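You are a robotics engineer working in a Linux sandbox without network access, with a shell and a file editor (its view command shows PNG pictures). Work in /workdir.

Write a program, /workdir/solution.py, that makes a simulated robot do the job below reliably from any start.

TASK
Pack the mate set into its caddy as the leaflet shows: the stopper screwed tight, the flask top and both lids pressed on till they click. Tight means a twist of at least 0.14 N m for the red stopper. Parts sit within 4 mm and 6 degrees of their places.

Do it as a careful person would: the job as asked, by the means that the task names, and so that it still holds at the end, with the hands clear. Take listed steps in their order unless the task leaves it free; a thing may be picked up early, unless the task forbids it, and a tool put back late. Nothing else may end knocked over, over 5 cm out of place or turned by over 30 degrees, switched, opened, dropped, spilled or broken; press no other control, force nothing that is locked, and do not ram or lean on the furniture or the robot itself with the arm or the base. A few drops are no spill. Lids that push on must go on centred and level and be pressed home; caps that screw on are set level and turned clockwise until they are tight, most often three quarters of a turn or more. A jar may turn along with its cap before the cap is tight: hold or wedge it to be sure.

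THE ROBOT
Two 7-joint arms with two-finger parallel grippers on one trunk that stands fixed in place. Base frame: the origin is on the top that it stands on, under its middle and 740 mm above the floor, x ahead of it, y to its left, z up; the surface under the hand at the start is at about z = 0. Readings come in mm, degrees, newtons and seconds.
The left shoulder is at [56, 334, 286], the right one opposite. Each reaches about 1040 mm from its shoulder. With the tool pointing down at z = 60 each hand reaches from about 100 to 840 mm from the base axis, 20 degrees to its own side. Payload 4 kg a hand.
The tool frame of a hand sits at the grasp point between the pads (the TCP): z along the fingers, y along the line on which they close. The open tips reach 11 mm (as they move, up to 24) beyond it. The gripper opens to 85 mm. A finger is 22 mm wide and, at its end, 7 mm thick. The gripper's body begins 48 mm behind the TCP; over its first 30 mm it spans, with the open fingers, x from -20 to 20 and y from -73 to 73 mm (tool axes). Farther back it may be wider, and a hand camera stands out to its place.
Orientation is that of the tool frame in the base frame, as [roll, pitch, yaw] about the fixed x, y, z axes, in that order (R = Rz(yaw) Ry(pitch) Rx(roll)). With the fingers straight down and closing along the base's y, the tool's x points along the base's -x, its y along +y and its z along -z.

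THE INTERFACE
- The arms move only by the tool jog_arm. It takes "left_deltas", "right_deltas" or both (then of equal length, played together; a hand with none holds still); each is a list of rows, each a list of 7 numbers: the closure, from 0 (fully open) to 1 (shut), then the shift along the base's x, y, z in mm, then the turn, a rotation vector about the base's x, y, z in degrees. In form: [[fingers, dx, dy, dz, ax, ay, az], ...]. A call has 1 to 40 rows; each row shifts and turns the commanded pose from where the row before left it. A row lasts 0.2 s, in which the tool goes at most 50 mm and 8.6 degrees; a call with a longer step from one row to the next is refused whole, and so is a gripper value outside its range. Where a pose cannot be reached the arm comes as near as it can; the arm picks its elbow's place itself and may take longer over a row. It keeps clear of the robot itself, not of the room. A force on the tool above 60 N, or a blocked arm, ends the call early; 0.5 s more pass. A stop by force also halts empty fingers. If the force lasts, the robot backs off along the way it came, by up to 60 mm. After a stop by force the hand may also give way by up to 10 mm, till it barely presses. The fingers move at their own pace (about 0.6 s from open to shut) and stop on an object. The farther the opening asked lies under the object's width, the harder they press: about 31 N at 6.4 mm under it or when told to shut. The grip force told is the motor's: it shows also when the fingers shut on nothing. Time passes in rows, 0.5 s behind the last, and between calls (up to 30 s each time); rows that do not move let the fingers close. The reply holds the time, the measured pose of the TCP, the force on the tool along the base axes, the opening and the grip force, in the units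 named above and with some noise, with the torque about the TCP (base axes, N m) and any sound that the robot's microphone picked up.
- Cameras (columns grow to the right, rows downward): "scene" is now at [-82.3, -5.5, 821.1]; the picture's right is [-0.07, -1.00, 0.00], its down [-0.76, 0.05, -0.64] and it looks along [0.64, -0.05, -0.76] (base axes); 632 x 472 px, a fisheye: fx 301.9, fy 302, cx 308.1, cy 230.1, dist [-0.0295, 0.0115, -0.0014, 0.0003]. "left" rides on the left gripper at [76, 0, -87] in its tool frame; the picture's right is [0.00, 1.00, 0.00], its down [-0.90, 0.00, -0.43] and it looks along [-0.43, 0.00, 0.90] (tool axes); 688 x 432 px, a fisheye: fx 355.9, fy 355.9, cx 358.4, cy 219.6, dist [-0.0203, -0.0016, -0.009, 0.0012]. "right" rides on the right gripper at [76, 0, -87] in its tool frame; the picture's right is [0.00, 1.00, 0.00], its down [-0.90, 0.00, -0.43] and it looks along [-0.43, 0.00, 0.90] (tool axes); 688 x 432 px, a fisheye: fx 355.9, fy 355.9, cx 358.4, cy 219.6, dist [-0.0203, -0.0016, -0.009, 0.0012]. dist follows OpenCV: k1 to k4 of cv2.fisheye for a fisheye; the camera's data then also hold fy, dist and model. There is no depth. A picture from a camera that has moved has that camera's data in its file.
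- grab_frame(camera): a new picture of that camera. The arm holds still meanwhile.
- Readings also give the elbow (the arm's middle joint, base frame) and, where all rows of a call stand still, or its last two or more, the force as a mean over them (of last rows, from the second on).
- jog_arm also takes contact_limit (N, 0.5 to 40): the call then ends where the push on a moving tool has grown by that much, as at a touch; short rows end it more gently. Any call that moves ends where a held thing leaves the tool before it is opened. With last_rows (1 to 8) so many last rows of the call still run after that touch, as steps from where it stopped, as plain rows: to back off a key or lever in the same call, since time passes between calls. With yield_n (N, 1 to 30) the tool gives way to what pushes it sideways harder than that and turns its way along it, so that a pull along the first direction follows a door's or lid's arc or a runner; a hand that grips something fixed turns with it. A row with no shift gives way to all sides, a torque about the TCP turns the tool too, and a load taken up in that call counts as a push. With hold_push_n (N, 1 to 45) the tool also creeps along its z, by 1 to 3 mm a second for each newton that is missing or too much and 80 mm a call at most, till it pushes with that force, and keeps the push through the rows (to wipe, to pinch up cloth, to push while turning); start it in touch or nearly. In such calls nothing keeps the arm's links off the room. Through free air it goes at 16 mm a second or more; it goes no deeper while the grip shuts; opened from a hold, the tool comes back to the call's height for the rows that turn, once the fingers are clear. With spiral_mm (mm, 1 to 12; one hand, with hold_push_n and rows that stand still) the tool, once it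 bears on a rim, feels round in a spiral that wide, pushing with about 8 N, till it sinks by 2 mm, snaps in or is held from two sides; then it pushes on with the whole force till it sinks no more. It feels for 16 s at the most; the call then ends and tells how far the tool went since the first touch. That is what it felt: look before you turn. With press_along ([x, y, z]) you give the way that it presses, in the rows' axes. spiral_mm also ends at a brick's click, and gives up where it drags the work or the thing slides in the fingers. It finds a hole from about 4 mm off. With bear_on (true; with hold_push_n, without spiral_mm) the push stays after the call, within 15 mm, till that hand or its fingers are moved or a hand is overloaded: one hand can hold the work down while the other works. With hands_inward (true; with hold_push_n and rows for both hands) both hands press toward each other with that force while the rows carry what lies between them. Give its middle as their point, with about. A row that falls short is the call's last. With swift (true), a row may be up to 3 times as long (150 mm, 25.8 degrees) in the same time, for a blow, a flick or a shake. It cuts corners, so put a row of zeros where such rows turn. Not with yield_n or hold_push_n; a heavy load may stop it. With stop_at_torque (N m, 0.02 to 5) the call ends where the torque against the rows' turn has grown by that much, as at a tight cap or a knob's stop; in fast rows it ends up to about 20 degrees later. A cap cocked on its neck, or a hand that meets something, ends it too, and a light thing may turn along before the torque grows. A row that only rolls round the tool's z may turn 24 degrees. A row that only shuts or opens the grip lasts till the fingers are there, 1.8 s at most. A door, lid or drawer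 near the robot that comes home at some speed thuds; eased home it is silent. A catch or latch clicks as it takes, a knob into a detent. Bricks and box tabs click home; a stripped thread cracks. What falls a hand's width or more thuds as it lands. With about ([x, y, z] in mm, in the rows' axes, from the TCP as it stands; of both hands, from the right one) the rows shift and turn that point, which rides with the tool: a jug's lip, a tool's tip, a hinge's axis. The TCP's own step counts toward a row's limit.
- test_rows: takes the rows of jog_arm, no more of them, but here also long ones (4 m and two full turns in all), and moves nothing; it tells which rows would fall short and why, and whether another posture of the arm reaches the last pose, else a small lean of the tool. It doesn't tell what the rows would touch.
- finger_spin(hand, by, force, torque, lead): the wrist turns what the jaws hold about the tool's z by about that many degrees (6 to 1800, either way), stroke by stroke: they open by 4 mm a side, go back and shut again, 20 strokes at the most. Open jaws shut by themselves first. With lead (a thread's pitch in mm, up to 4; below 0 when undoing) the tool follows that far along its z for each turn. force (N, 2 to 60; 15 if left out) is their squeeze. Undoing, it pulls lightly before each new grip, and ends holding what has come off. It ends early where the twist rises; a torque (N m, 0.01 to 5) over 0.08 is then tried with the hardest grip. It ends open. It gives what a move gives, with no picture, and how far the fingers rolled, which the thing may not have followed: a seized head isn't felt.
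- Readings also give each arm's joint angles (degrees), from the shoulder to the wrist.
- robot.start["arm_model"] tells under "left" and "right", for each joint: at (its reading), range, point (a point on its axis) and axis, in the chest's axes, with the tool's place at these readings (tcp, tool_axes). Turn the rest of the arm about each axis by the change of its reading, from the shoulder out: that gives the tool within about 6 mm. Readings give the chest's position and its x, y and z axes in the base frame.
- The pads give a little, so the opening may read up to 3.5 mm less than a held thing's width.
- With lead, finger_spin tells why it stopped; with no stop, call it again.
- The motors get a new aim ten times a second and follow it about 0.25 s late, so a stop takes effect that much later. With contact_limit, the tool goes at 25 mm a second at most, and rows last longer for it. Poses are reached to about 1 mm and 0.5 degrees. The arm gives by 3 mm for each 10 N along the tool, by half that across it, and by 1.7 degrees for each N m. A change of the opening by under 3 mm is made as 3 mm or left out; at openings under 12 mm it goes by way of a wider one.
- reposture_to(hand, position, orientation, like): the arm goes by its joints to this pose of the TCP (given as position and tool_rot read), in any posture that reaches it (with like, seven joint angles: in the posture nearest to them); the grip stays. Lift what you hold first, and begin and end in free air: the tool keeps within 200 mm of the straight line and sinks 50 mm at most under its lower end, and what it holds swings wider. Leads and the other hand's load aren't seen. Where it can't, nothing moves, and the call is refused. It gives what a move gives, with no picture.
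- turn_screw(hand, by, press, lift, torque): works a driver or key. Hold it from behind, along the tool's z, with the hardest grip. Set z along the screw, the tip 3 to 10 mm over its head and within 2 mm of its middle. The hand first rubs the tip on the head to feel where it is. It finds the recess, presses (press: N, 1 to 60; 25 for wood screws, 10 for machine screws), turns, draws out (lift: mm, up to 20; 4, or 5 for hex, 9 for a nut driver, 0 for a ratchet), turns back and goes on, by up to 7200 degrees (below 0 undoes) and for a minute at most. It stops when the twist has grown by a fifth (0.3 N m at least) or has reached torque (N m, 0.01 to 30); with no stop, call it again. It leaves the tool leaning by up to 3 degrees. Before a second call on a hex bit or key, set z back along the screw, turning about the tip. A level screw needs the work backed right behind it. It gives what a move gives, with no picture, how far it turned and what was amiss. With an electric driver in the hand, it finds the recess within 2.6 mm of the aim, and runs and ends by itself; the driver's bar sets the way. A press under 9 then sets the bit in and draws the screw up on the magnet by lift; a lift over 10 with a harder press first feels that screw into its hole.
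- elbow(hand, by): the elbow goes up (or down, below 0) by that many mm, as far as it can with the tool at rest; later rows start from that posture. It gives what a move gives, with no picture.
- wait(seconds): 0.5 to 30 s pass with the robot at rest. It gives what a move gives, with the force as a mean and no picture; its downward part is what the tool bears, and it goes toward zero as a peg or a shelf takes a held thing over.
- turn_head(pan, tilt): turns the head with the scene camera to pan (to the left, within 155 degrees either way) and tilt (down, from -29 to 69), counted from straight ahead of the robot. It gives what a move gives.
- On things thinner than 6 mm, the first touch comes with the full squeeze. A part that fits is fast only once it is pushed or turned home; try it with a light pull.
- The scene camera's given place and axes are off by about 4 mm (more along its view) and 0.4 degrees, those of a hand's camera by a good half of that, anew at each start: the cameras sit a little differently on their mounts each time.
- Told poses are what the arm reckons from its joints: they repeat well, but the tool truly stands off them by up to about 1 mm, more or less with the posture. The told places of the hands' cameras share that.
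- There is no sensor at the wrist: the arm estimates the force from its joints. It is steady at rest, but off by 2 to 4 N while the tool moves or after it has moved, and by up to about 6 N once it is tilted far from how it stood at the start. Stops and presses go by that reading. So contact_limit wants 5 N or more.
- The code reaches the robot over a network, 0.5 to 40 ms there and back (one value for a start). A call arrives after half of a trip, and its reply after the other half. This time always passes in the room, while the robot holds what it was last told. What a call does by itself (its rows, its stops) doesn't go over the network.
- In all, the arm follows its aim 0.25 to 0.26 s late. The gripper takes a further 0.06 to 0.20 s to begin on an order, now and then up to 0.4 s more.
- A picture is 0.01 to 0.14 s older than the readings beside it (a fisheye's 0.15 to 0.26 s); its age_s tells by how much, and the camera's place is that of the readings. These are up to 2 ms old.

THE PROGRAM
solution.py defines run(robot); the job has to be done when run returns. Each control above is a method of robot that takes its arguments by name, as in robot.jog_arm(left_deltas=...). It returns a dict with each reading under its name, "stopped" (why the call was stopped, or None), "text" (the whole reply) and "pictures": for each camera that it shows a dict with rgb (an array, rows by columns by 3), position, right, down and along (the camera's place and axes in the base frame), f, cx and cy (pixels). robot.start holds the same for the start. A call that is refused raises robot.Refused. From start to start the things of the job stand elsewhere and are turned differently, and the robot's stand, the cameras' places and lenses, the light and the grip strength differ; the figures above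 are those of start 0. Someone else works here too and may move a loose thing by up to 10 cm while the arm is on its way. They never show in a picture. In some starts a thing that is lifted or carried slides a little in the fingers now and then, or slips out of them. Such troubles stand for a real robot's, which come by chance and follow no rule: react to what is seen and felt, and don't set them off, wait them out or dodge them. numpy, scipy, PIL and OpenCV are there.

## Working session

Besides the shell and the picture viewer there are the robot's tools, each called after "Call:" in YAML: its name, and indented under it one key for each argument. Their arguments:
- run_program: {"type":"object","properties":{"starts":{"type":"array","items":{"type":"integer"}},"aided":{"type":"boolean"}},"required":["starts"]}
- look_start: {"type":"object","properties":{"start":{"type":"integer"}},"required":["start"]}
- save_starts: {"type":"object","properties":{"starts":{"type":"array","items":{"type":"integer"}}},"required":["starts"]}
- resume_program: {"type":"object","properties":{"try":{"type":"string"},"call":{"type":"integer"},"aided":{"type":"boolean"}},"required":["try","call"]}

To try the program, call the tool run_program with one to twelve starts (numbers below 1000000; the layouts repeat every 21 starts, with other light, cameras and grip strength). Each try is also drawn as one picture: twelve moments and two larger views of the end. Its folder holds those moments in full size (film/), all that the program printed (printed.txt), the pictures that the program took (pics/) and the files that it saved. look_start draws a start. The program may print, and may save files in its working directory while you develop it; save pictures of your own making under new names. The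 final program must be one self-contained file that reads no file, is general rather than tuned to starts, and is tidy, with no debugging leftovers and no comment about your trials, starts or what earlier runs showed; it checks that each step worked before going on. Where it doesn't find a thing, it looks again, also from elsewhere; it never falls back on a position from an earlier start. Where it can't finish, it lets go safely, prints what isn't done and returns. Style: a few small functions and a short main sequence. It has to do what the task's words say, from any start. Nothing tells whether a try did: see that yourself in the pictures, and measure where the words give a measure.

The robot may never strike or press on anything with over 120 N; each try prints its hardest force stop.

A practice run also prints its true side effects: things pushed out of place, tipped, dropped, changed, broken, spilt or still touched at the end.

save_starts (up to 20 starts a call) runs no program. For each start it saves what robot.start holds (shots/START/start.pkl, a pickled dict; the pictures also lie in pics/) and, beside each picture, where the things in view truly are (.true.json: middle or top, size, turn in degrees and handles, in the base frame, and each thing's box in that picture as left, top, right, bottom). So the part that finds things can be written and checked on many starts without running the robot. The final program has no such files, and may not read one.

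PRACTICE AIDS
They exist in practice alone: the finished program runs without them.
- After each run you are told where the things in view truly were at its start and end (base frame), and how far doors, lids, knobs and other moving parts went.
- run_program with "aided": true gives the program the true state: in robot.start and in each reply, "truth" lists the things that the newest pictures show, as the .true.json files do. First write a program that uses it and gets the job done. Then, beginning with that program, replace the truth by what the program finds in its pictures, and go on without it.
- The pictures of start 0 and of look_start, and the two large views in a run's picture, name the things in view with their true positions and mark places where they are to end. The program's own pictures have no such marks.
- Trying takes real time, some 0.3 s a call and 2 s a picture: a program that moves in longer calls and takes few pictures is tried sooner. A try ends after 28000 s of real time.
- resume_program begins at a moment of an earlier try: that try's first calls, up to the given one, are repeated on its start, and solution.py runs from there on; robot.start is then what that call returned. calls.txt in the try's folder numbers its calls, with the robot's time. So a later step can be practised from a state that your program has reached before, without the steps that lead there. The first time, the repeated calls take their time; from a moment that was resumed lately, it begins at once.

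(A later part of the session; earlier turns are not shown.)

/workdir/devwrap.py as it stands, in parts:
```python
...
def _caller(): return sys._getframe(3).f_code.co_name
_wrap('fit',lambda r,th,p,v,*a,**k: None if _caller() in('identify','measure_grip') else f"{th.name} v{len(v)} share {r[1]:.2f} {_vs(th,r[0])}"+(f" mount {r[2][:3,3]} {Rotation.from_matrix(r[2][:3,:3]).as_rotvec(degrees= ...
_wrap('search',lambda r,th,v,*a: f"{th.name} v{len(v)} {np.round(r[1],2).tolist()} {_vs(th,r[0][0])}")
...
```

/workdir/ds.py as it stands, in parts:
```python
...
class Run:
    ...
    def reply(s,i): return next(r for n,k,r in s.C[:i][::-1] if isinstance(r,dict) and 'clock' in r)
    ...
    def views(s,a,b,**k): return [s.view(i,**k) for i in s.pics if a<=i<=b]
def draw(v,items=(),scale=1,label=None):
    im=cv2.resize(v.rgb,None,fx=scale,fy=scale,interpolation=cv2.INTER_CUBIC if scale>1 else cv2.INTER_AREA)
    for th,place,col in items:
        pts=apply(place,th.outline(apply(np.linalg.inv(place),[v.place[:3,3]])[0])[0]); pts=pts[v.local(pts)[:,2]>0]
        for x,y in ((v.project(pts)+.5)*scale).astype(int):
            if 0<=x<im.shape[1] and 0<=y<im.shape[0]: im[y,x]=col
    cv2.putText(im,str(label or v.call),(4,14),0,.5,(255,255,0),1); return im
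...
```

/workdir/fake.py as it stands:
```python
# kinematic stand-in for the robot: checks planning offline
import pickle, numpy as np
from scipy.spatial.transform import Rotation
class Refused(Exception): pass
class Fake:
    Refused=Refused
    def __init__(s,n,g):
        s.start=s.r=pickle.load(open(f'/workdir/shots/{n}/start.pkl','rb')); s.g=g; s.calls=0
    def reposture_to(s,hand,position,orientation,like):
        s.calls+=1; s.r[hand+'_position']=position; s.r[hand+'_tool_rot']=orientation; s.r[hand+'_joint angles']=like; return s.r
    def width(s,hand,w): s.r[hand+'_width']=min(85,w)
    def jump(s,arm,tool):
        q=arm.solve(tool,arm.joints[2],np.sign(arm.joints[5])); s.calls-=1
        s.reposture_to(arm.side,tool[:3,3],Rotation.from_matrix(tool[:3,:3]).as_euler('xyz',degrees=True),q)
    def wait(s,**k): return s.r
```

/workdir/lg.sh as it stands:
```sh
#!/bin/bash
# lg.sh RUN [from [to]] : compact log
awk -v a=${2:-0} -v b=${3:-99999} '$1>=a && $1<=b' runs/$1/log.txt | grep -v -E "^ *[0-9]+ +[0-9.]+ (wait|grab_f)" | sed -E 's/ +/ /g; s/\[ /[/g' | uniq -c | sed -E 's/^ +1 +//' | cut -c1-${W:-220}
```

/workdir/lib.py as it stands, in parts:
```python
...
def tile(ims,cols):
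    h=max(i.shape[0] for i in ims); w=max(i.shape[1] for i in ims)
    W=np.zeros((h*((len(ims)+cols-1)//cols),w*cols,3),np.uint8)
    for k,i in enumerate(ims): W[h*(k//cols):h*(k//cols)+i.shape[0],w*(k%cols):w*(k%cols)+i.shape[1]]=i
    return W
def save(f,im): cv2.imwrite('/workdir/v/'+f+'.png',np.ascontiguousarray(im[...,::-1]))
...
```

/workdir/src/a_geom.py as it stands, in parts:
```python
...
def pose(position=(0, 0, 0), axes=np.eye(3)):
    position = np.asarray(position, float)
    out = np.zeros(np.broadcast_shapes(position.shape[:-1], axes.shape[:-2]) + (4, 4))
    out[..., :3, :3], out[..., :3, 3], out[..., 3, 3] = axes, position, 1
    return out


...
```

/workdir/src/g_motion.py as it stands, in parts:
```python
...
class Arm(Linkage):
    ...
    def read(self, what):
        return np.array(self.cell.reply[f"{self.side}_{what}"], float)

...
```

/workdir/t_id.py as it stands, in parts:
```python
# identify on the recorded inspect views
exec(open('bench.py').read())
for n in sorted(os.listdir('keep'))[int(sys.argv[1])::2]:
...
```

```bash
cd /workdir; sed -i "s/in('identify','measure_grip')/in('identify','measure_grip','measured')/" devwrap.py; cat > ev.sh <<'E'
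#!/bin/bash
# ev.sh RUN [from [to]] : events only
./lg.sh "$@" | grep -v -E "^ *([0-9]+ +)?[0-9]+ [0-9.]+ (repost|jog_ar|turn_h)" | sed -E 's/np.int64//g; s/\([0-9.]+s\)//' | awk '/ search /{s=1} / identify |SETBACK|plan_/{s=0} !(s && / fit /)'
E
./lg.sh 025_start10 95 103 | cut -c1-260; python3 - <<'E'
exec(open('bench.py').read())
R=Run('025_start10'); 
for i in (99,100,101,102): 
    r=R.reply(i); t=pose(r['right_position'],Rotation.from_euler('xyz',r['right_tool_rot'],degrees=True).as_matrix()); print(i,t[:3,3],np.round(t[:3,2],2).tolist(),np.round(t[:3,1],2).tolist(),r['right_joint angles'],r['right_width'])
V=R.views(98,111); save('a',tile([draw(v,scale=.7) for v in V[:2]],2))
E
```

```text
95 267.0 jog_ar move>pick>reach_for>fingers r p[859.6 -103.2 153.1] F[0.4 -1.1 -0.3] w76.3
96 270.3 repost reach_for>go>travel>hop r p[863.2 -48.1 97.3] F[-0.9 0.5 0.3] w76.3 q[24 64 0 52 26 28 49]
98 271.4 fit flask v3 share 0.88 [921.6 -41.3 28.5] T90 err[-0.4 -0.3 -0.5] t90 (0.3s)
99 272.8 jog_ar move>pick>reach_for>slide r p[879.5 -46. 78.3] F[0.5 0.9 0.5] w76.3
100 275.5 jog_ar move>pick>reach_for>slide r p[911.3 -44.1 40.6] F[0.9 -0.4 0.1] w76.3
101 277.0 jog_ar move>pick>reach_for>fingers r p[911.1 -43.7 41.4] F[1. -0.8 0.1] w57.6
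102 278.5 jog_ar pack>move>pick>slide r p[911.8 -44.6 81.5] F[-0.2 0.8 0.7] w0.0 STOP stopped in row 5 (right hand): the held thing left the tool; the commanded pose is now the measured one
102 278.5 SETBACK the flask slipped out of the fingers
103 279.6 jog_ar recover>find_again>fingers l p[225.7 615.4 372.7] F[1.6 1.3 -2.3] w85.2
99 [879.5 -46.   78.3] [0.65, 0.05, -0.76] [0.76, 0.02, 0.65] [23.5, 67.7, 0.1, 46.9, 26.2, 29.0, 49.6] 76.3
100 [911.3 -44.1  40.6] [0.65, 0.04, -0.76] [0.76, 0.02, 0.65] [22.0, 76.9, -2.4, 32.7, 25.1, 33.9, 53.9] 76.3
101 [911.1 -43.7  41.4] [0.65, 0.04, -0.76] [0.76, 0.02, 0.65] [22.0, 76.9, -2.4, 32.7, 25.1, 33.9, 53.9] 57.6
102 [911.8 -44.6  81.5] [0.65, 0.05, -0.76] [0.76, 0.02, 0.65] [21.7, 73.8, -3.5, 32.2, 24.6, 37.3, 55.7] 0.0
```

View /workdir/v/a.png

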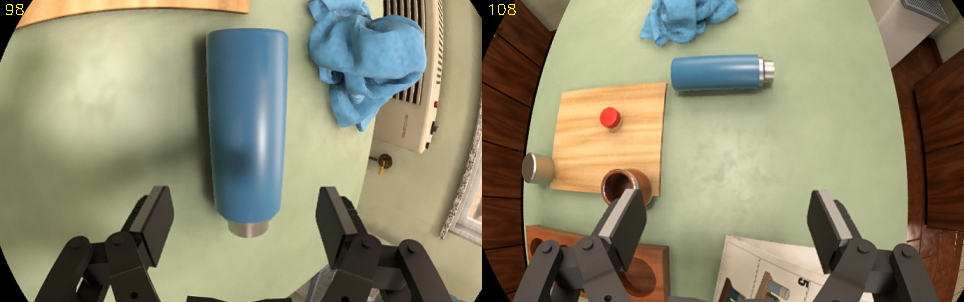

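```bash
cd /workdir; ls; wc -l src/*.py
```

```text
__pycache__
bench.py
build.sh
data
devwrap.py
ds.py
ed.py
ev.sh
fake.py
keep
keep.sh
lg.sh
lib.py
mont.py
old
par.sh
pics
runs
shots
sim.py
solution.py
src
start0
t_a.py
t_b.py
t_col.py
t_dbg.py
t_fit.py
t_id.py
t_mkworld.py
t_opt.py
t_plan.py
t_r2.py
t_route.py
t_show.py
t_surv.py
t_tab.py
t_wb.py
truthtab.py
v
  100 src/a_geom.py
   90 src/b_arm.py
  251 src/d_parts.py
  164 src/e_vision.py
  124 src/f_search.py
  249 src/g_motion.py
  239 src/h_cell.py
  112 src/i_plan.py
  310 src/j_steps.py
 1639 total
```

```bash
cd /workdir; cat src/a_*.py src/b_*.py src/d_*.py
```

```text
from collections import Counter, namedtuple
from contextlib import suppress
from functools import cached_property
from itertools import product

import cv2
import numpy as np
from scipy.sparse.csgraph import dijkstra
from scipy.spatial import cKDTree
from scipy.spatial.transform import Rotation

UP = np.array([0.0, 0.0, 1.0])


# ---------------------------------------------------------------- geometry (mm, degrees, 4 x 4 poses)

def norm(v):
    return np.linalg.norm(v, axis=-1)


def unit(v):
    return v / np.maximum(norm(v), 1e-9)[..., None]


def angle(a, b):
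    return np.degrees(np.arccos(np.clip((unit(a) * unit(b)).sum(-1), -1, 1)))


def pose(position=(0, 0, 0), axes=np.eye(3)):
    position = np.asarray(position, float)
    out = np.zeros(np.broadcast_shapes(position.shape[:-1], axes.shape[:-2]) + (4, 4))
    out[..., :3, :3], out[..., :3, 3], out[..., 3, 3] = axes, position, 1
    return out


def turn(axis, degrees):
    """Poses that turn about the x, y or z axis (0, 1, 2)."""
    a, i, j = np.radians(degrees), (axis + 1) % 3, (axis + 2) % 3
    out = np.zeros(np.shape(a) + (4, 4)) + np.eye(4)
    out[..., i, i] = out[..., j, j] = np.cos(a)
    out[..., j, i], out[..., i, j] = np.sin(a), -np.sin(a)
    return out


def upright(position, axis=UP):
    """The pose at a position whose z lies along an axis, by the shortest turn."""
    axis = unit(np.asarray(axis, float))
    heading = np.degrees(np.arctan2(axis[..., 1], axis[..., 0]))
    return pose(position) @ turn(2, heading) @ turn(1, angle(axis, UP)) @ turn(2, -heading)


def apply(poses, points):
    return np.asarray(points, float) @ np.swapaxes(poses[..., :3, :3], -1, -2) + poses[..., None, :3, 3]


def shifted(poses, by):
    return pose(by) @ poses


def step_between(a, b):
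    """The shift and the rotation vector that lead from one pose to another."""
    return np.r_[b[:3, 3] - a[:3, 3], Rotation.from_matrix(b[:3, :3] @ a[:3, :3].T).as_rotvec(degrees=True)]


def grid(*ranges):
    return [a.ravel() for a in np.meshgrid(*ranges, indexing="ij")]


class Solid:
    """A box (three half sizes) or a cylinder (radius, half height) around a pose."""

    def __init__(self, place, half, margin=0.0):
        self.place, self.half, self.margin = place, np.array(half, float), margin

    def distance(self, points):
        local = np.abs((points - self.place[:3, 3]) @ self.place[:3, :3])
        sides = [local[..., 0], local[..., 1]] if len(self.half) == 3 else [np.hypot(local[..., 0], local[..., 1])]
        gaps = [side - half for side, half in zip(sides + [local[..., 2]], self.half)]
        outside = np.sqrt(sum(np.maximum(gap, 0) ** 2 for gap in gaps))
        return outside + np.minimum(np.maximum.reduce(gaps), 0) - self.margin


def rod(a, b, radius, margin=0.0):
    a, b = np.asarray(a, float), np.asarray(b, float)
    return Solid(upright((a + b) / 2, b - a), (radius, norm(b - a) / 2), margin)


def clearance(centres, radii, solids, table=0.0):
    """The least gap between each set of balls and the solids or the table; exact up to 60 mm."""
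    flat = centres.reshape(-1, 3)
    gaps, squares, widest = flat[:, 2] - table, (flat * flat).sum(1), np.max(radii)
    for solid in solids:
        middle = solid.place[:3, 3]
        near = squares - flat @ (2 * middle) < (norm(solid.half) + solid.margin + widest + 60) ** 2 - middle @ middle
        gaps[near] = np.minimum(gaps[near], solid.distance(flat[near]))
    return (gaps.reshape(centres.shape[:-1]) - radii).min(-1)


def shortfall(have, want):
    return np.maximum(0, want - have)


# ---------------------------------------------------------------- the arm's shape and reach

OPEN = 85.0
CAMERA = pose((76, 0, -87), np.array([[0, 1, 0], [-0.9026, 0, -0.4305], [-0.4305, 0, 0.9026]]).T)
TWISTS = np.array([0.0, -25, 25, -50, 50, -80, 80])


def tip_reach(width):
    """How far the finger tips stand beyond the TCP at an opening."""
    return np.sqrt(57.15 ** 2 - (width / 2 - 5) ** 2) - 32.1


def hand_balls(width):
    """Balls (x, y, z, radius in the tool frame) that fill the gripper and its camera."""
    y, z = width / 2, tip_reach(width)
    knuckle = np.array([55 + 8 * min(1, width / 40), -63 - width * 0.28])
    half = [(x, y + 3.5, z - back, 3.5) for x in (-8, 0, 8) for back in (3, 10, 18, 26, 34)]
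    half += [(x, y + 8, z - back, 5) for x in (-3, 3) for back in (11, 20, 30)]
    half += [(x, y + out, z - back, 8) for x in (-7, 7) for out, back in ((8, 44), (23, 50))]
    half += [(x, *(knuckle * t + (1 - t) * np.array([y + 24, z - 50])), 9) for x in (-6, 6) for t in (0.35, 0.7, 1)]
    half += [(x, 8 + y / 2, -60, 11) for x in (-9, 9)] + [(0, 24, -82, 21), (0, 45, -82, 14)]
    half += [(-44, 9, -94, 15), (-44, 9, -112, 15), (80, 8, -100, 19), (62, 30, -152, 20)]
    middle = [(x, 0, -60, 12) for x in (-8, 8)] + [(0, 0, -118, 38), (0, 0, -145, 42), (50, 0, -113, 12), (62, 0, -152, 20)]
    return np.array(half + [(x, -y, z, r) for x, y, z, r in half] + middle)


def wrap(degrees):
    return (degrees + 180) % 360 - 180


class Linkage:
    """An arm whose joints, when all read zero, turn about z, y, z, y, z, y and z."""

    def __init__(self, start, side):
        model, chest = start["arm_model"][side], pose(start["chest position"], np.array(start["chest axes"]).T)
        self.low, self.high = np.array(model["range"]).T
        points, axes, back = [], [], chest
        for point, axis, reading in zip(model["point"], unit(np.array(model["axis"])), model["at"]):
            points.append(apply(back, [point])[0])
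            axes.append(back[:3, :3] @ axis)
            undo = Rotation.from_rotvec(-reading * axis, degrees=True).as_matrix()
            back = back @ pose(point, undo) @ pose(-np.array(point))
        tool = back @ pose(model["tcp"], np.array(model["tool_axes"]).T)
        self.signs = np.sign(np.sum(axes, 1))
        self.shoulder = np.r_[points[0][:2], points[1][2]]
        self.links = np.diff([self.shoulder, points[2], points[3], points[5]], axis=0)
        self.tool = pose(tool[:3, 3] - points[5], np.round(tool[:3, :3]))

    def frames(self, joints):
        """The elbow's and the wrist's place and the tool's pose."""
        a = np.moveaxis(joints * self.signs, -1, 0)
        upper = pose(self.shoulder) @ turn(2, a[0]) @ turn(1, a[1]) @ pose(self.links[0]) @ turn(2, a[2])
        elbow = upper @ pose(self.links[1])
        wrist = elbow @ turn(1, a[3]) @ pose(self.links[2])
        return elbow[..., :3, 3], wrist[..., :3, 3], wrist @ turn(2, a[4]) @ turn(1, a[5]) @ turn(2, a[6]) @ self.tool

    def solve(self, tools, twist):
        """Joint angles for tool poses, given joint 3 and with joint 6 above zero; NaN where there are none."""
        hand = tools @ np.linalg.inv(self.tool)
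        goal, (first, second, third) = hand[..., :3, 3] - self.shoulder, self.links
        roll = turn(2, twist * self.signs[2])
        upper = first @ roll[..., :3, :3] + second
        with np.errstate(invalid="ignore"):
            span = (norm(goal) ** 2 - norm(upper) ** 2 - third @ third) / 2 - upper[..., 1] * third[1]
            a4 = np.degrees(np.arctan2(upper[..., 0], upper[..., 2])
                            + np.arccos(span / third[2] / norm(upper[..., ::2])))
            arm = pose(first) @ roll @ pose(second) @ turn(1, a4) @ pose(third)
            tip = arm[..., :3, 3]
            a2 = np.degrees(np.arctan2(-tip[..., 0], tip[..., 2]) + np.arccos(goal[..., 2] / norm(tip[..., ::2])))
        arm = turn(1, a2) @ arm
        a1 = np.degrees(np.arctan2(goal[..., 1], goal[..., 0]) - np.arctan2(arm[..., 1, 3], arm[..., 0, 3]))
        rest = np.swapaxes((turn(2, a1) @ arm)[..., :3, :3], -1, -2) @ hand[..., :3, :3]
        a5 = np.degrees(np.arctan2(rest[..., 1, 2], rest[..., 0, 2]))
        a6 = np.degrees(np.arccos(np.clip(rest[..., 2, 2], -1, 1)))
        a7 = np.degrees(np.arctan2(rest[..., 2, 1], -rest[..., 2, 0]))
        return wrap(np.stack(np.broadcast_arrays(a1, a2, twist * self.signs[2], a4, a5, a6, a7), -1) * self.signs)

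    def slack(self, joints):
        """Degrees left to the nearest joint limit; below zero where a posture can't be had."""
        return np.nan_to_num(np.minimum(joints - self.low, self.high - joints).min(-1), nan=-1.0)

    def limb_balls(self, joints):
        elbow, wrist, tool = self.frames(joints)
        flange = tool[..., :3, 3] - 185 * tool[..., :3, 2]
        spans = [(self.shoulder, elbow, 8), (elbow, wrist, 7), (wrist, flange, 4)]
        centres = [a + (b - a) * step / n for a, b, n in spans for step in range(1, n + 1)]
        radii = np.array([54] * 6 + [62, 68, 58] + [48] * 4 + [50, 56, 52, 46, 44, 44], float)
        return np.stack(centres, -2), radii, tool


# ---------------------------------------------------------------- the things

PAINTS = {  # hue and saturation, each from and to
    "red": (-20, 11, 0.42, 1), "brown": (13, 27, 0.42, 0.85), "orange": (23, 34, 0.57, 1), "gold": (34, 47, 0.56, 1),
    "green": (64, 135, 0.39, 1), "blue": (170, 235, 0.17, 1), "table": (62, 130, 0.12, 0.3),
    "white": (-60, 55, 0, 0.22), "steel": (-60, 55, 0, 0.33)}
TABLE_COLOUR = np.array([0.935, 1, 0.79])
BOARD = 8.0


def layer(paint):
    """The number of a paint's layer in a view's maps."""
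    return 8 + list(PAINTS).index(paint)


def circle(radius, spacing=2.5):
    """Points on a circle round the z axis, and their tangents."""
    a = np.linspace(0, 2 * np.pi, max(8, int(2 * np.pi * radius / spacing)), endpoint=False)
    return radius * np.c_[np.cos(a), np.sin(a), 0 * a], np.c_[-np.sin(a), np.cos(a), 0 * a]


def polyline(corners, spacing):
    """Points along a line through corners, and their tangents."""
    corners = np.array(corners, float)
    sides = [np.linspace(a, b, int(norm(b - a) / spacing))[1:-1] for a, b in zip(corners, corners[1:])]
    return np.vstack(sides), unit(np.vstack([np.gradient(side, axis=0) for side in sides]))


def joined(pieces):
    return tuple(np.concatenate(column) for column in zip(*pieces))


def evenly(count, *columns):
    """So many rows of the columns, spread evenly."""
    return [column[np.linspace(0, len(column) - 1, count).round().astype(int)] for column in columns]


class Thing:
    """Something on the table. Its key is a point within its main paint; a plain one shows no other paint."""

    place, lost, missed, packed, plain, guesses = None, False, (), False, False, 5000

    @property
    def middle(self):
        return apply(self.place, [UP * self.height / 2])[0]

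    def stances(self):
        """The ways in which it may rest, by the height of its key."""
        return [turn(2, np.arange(0, 360, 10))]

    def patterns(self, eyes):
        """For each eye: a turn that faces it, edge points, their tangents, painted spots, their paints,
        and spots beside it."""
        paints = np.full(len(self.spots), layer(self.paint))
        return np.eye(4), *(column[None] for column in (*evenly(150, *self.outline(None)), self.spots, paints, self.beside))

    def likelihood(self, places, under):
        """How likely it is to rest in each of these places (0 to 1), with things up to so high under it."""
        return 1.0

    def hull(self):
        return apply(self.place, self.outline(None)[0])


class Caddy(Thing):
    HALF = np.array([148.0, 55.0, 23.0])
    POCKETS = {"flask": (-108, 8, 29.9), "green tin": (-36, 12, 26.9), "white tin": (30, 16, 22.8),
               "gourd": (102, 6, 34.2), "straw": (-2, -38, 6.8), "brush": (58, -38, 5.3)}
    name, paint, height, radius, key, plain = "caddy", "brown", 46.0, 55.0, UP * 46, True
    spots = np.stack(grid(np.linspace(-140, 140, 9), (-47, 0, 47), [46.0]), -1)
    beside = np.stack(grid((-175, 175), (-40, 0, 40), [23.0]), -1)

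    def solids(self):
        return [Solid(self.place @ pose(UP * self.HALF[2]), self.HALF)]

    def hull(self):
        return np.r_[super().hull(), super().hull() * (1, 1, 0)]

    def outline(self, eye):
        pieces = [polyline(self.HALF * [(-1, -1, 0), (1, -1, 0), (1, 1, 0), (-1, 1, 0), (-1, -1, 0)], 4)]
        pieces += [(circle(r)[0] + (x, y, 0), circle(r)[1]) for x, y, r in self.POCKETS.values()]
        points, tangents = joined(pieces)
        return points + UP * self.height, tangents


class Cloth(Thing):
    """A heap of cloth, known by the cells of the floor plan that it covers low down and high up."""

    name, paint, plain = "cloth", "blue", True

    def __init__(self, low=(), high=()):
        self.low, self.boxes, self.place = low, [], pose() if len(low) > 100 else None
        for cells, top, fringe in ((low, 45, 8), (high, 115, 28)):
            if len(cells) > 100:
                middle, size, heading = cv2.minAreaRect(np.float32(cells[:, :2]))
                self.boxes.append(Solid(pose((*middle, 0)) @ turn(2, heading), (*(np.array(size) / 2 - fringe), top)))

    def solids(self):
        return self.boxes

    def hull(self):
        return np.r_[self.low, self.low + UP * 40]


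class Leaflet(Thing):
    """A board that leans back over its foot plate."""

    FACE = pose((0, -20, 132)) @ turn(0, 60)
    name, paint, height, radius, key, guesses = "leaflet", "white", 265.0, 100.0, np.array([0, 15.0, 195]), 16000
    spots = np.r_[apply(FACE, np.stack(grid(np.linspace(-200, 200, 7), (-40, 20, 80, 140), [0.0]), -1)),
                  np.stack(grid(np.linspace(-195, 195, 5), [80], [2.0]), -1)]
    beside = np.stack(grid((-170, -60, 60, 170), [-125], [0.0]), -1)

    def solids(self):
        return [Solid(self.place @ self.FACE, (210, 153, 3), 3), Solid(self.place, (210, 96, 4), 3),
                Solid(self.place @ pose((0, 30, 50)), (135, 60, 50)), Solid(self.place @ pose((0, 40, 110)), (135, 35, 60))]

    def outline(self, eye):
        foot, top, back = ([(x, y, z) for x in (-210, 210)] for y, z in ((-96, 2), (56, 264), (96, 2)))
        return polyline([foot[0], foot[1], top[1], top[0], foot[0], back[0], back[1], foot[1]], 6)


class Part(Thing):
    """A round part, all told as (radius, height) from its foot: its profile, the circles that show on it and
    circles on which its paints lie, the main paint first. Its bands are the heights between which it may be held."""

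    def __init__(self, name, key, bands, profile, rings, coats):
        self.name, self.key, self.bands, self.profile = name, UP * key, bands, np.array(profile, float)
        self.radius, self.height = self.profile.max(0)
        self.rings, self.coats, self.paint, self.thin = rings, coats, next(iter(coats)), self.radius < 10
        eyes = apply(pose(UP * self.height / 2) @ turn(1, np.arange(5, 180, 10)), [UP * 400])[:, 0]
        self.templates = [np.array(column) for column in zip(*(
            evenly(48, *self.outline(eye)) + evenly(12, *self.painted(eye)) + evenly(10, self.around(eye)) for eye in eyes))]

    def radius_at(self, z):
        return np.interp(z, self.profile[:, 1], self.profile[:, 0], left=0, right=0)

    def solids(self, place=None):
        place = self.place if place is None else place
        radii, heights = self.profile.T
        wide = radii > 0.86 * self.radius
        spans = [(self.radius, heights[wide].min(), heights[wide].max()), (radii[~wide].max(initial=0), 0, self.height)]
        return [Solid(place @ pose(UP * (low + high) / 2), (r, (high - low) / 2)) for r, low, high in spans if r]

    def balls(self, place):
        heights = np.linspace(2, self.height - 2, 2 + int(self.height / 16))
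        rims = [circle(max(r - 2, 0.1), 12)[0] + UP * z for z, r in zip(heights, self.radius_at(heights))]
        return np.c_[apply(place, np.vstack(rims)), np.full(sum(map(len, rims)), 2.0)]

    def gap(self, points):
        """How far points in its own frame lie outside it."""
        corners = np.r_[[(0, 0)], self.profile, [(0, self.height)]]
        skin = np.vstack([np.linspace(a, b, 2 + int(norm(b - a))) for a, b in zip(corners, corners[1:])])
        flat = np.stack([norm(points[..., :2]), points[..., 2]], -1)
        return cKDTree(skin).query(flat)[0] * np.sign(flat[..., 0] - self.radius_at(flat[..., 1]) + 1e-6)

    def shows(self, points, eye):
        rays = points[:, None] + unit(eye - points)[:, None] * (1.5 * 1.3 ** np.arange(18))[:, None]
        return (norm(rays[..., :2]) >= self.radius_at(rays[..., 2]) - 0.3).all(1)

    def outline(self, eye):
        """The edge points that an eye sees, with their tangents; all in the part's own frame."""
        pieces = [(circle(r)[0] + UP * z, circle(r)[1]) for r, z in self.rings]
        radii, heights = self.profile.T
        slopes = np.diff(radii) / np.diff(heights)
        grazed = np.arccos(np.clip((radii[:-1] + slopes * (eye[2] - heights[:-1])) / max(norm(eye[:2]), 1e-6), -1, 1))
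        for k, a in enumerate(grazed):
            corner = np.array([*self.profile[k], a])
            spans = [(corner, np.array([*self.profile[k + 1], a]))] if 0 < a < np.pi and abs(slopes[k]) < 2 else []
            if k and tuple(self.profile[k]) not in self.rings and abs(slopes[k - 1:k + 1]).max() < 2:
                spans.append((corner, np.array([*self.profile[k], grazed[k - 1]])))
            for start, end in spans:
                count = int(round(norm((end - start) * (1, 1, radii[k])) / 2.2))
                r, z, off = (start + (end - start) * (np.arange(count)[:, None] + [[[0.5]], [[0.51]]]) / max(count, 1)).T
                for a in np.arctan2(eye[1], eye[0]) + np.array([off, -off]):
                    points = np.stack([r * np.cos(a), r * np.sin(a), z], -1)
                    pieces.append((points[:, 0], unit(points[:, 1] - points[:, 0])))
        points, tangents = joined(pieces)
        return points[self.shows(points, eye)], tangents[self.shows(points, eye)]

    def painted(self, eye):
        """The painted spots that face an eye, and their paints."""
        rings = [(circle(r, 6)[0] + UP * z, paint) for paint, coat in self.coats.items() for r, z in coat]
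        spots, paints = joined((ring, np.full(len(ring), layer(paint))) for ring, paint in rings)
        wall = norm(spots[:, :2]) > self.radius_at(spots[:, 2]) - 0.5
        rank = self.shows(spots, eye) * 1 + (~wall | (angle(spots * (1, 1, 0), eye) < 62))
        return spots[rank == rank.max()], paints[rank == rank.max()]

    def around(self, eye):
        """Spots that an eye sees just beside the main paint."""
        ring = circle(self.radius + 7, 3)[0] + self.key
        sights = ring[:, None] + unit(eye - ring)[:, None] * np.arange(-150, 150, 2)[:, None]
        return ring[np.min([solid.distance(sights) for solid in self.solids(np.eye(4))], (0, 2)) > 4]

    def patterns(self, eyes):
        bins = np.minimum(angle(eyes - UP * self.height / 2, UP) // 10, 17).astype(int)
        return turn(2, np.degrees(np.arctan2(eyes[:, 1], eyes[:, 0]))), *(column[bins] for column in self.templates)

    def hull(self):
        return self.balls(self.place)[:, :3]

    def lowest(self, places):
        slants = np.stack([-norm(places[..., :2, 2]), places[..., 2, 2]], -1)
        return places[..., 2, 3] + (slants @ self.profile.T).min(-1)

    def likelihood(self, places, under):
        afloat = np.maximum(np.abs(self.lowest(places) - under / 2) - under / 2 - 1, 0)
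        tilt = angle(places[..., :3, 2], UP)
        odds = np.interp(tilt, (4, 12), (1, 0.8)) if self.thin else np.interp(tilt, (22, 35, 60, 105, 120), (1, .9, 1, 1, .85))
        return odds / (1 + (afloat / 6) ** 2)

    def stances(self):
        headings = turn(2, np.arange(0, 360, 20 if self.height < 120 else 12))
        ways = [turn(1, [0]), headings @ turn(1, 144 if "lid" in self.name else 90)]
        ways += [turn(1, [180])] if self.name in ("stopper", "flask top") else []
        return [shifted(way, UP * (BOARD / 2 - self.lowest(way[0]))) for way in ways]


def make_parts():
    lids = [Part(f"{paint} lid", 12, [(14, 26.5), (0, 13.75)],
                 [(r, 0), (r, 13.75), (8, 13.85), (8, 26), (6.7, 28)], [(r, 0), (r, 13.75), (6.7, 28)],
                 {paint: [(r - 7, 13.9), (r, 7)], "brown": [(2, 28)]}) for paint, r in (("green", 27), ("white", 23))]
    return lids + [
        Part("flask", 75, [(40, 140)],
             [(27, 0), (29, 2), (29, 140), (25, 140.1), (25, 146.75), (19, 149), (19, 165)],
             [(27, 0), (29, 140), (25, 146.75), (19, 165), (14.75, 165)],
             {"blue": [(29, z) for z in (12, 70, 128)], "white": [(19, 157)]}),
        Part("stopper", 21, [(13.6, 29)],
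             [(12, 0), (14, 2), (14, 13.5), (17.7, 13.6), (17.7, 29)], [(12, 0), (17.7, 13.6), (17.7, 29)],
             {"red": [(17.7, 21), (11, 29)], "white": [(7, 0)]}),
        Part("flask top", 53, [(12, 49.5)],
             [(29, 0), (29, 49.75), (26, 53)], [(29, 0), (29, 49.75), (26, 53)],
             {"steel": [(29, 45), (19, 53), (8, 53)]}),
        Part("green tin", 45, [(30, 89.5)],
             [(25.25, 0), (26, 2.75), (26, 89.5), (23.5, 89.6), (23.5, 100)],
             [(25.25, 0), (26, 89.5), (23.5, 100)], {"green": [(26, z) for z in (12, 45, 78)]}),
        Part("white tin", 37, [(25, 74)],
             [(21, 0), (22, 2.5), (22, 74), (19.5, 74.1), (19.5, 85)], [(21, 0), (22, 74), (19, 85)],
             {"white": [(22, 12), (22, 38), (22, 64), (10, 85)]}),
        Part("gourd", 30, [(64, 78), (21, 35)],
             [(20, 0), (28.5, 8), (32, 17), (33.3, 28), (31.8, 40), (30, 52), (27, 64.25), (26.5, 78)],
             [(20, 0), (27, 64.25), (26.5, 78), (21.75, 78)], {"brown": [(32, 17), (31.8, 40), (30, 52)]}),
        Part("straw", 128, [(114, 133)],
             [(6, 0), (6, 32.5), (3.5, 35.5), (3.5, 112), (5.7, 114), (5.7, 133), (3.5, 135), (3.5, 168)],
             [(3.5, 168)], {"gold": [(5.7, 118), (5.7, 129), (3.5, 145), (3.5, 160)]}),
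        Part("brush", 130, [(114, 147)],
             [(4.5, 0), (4.5, 49.5), (1.5, 49.6), (1.5, 108), (5.75, 114), (5.75, 147.5), (4.5, 150)],
             [(4.5, 49.5), (4.5, 150)], {"orange": [(5.75, z) for z in (118, 130, 143)]}),
    ]
```

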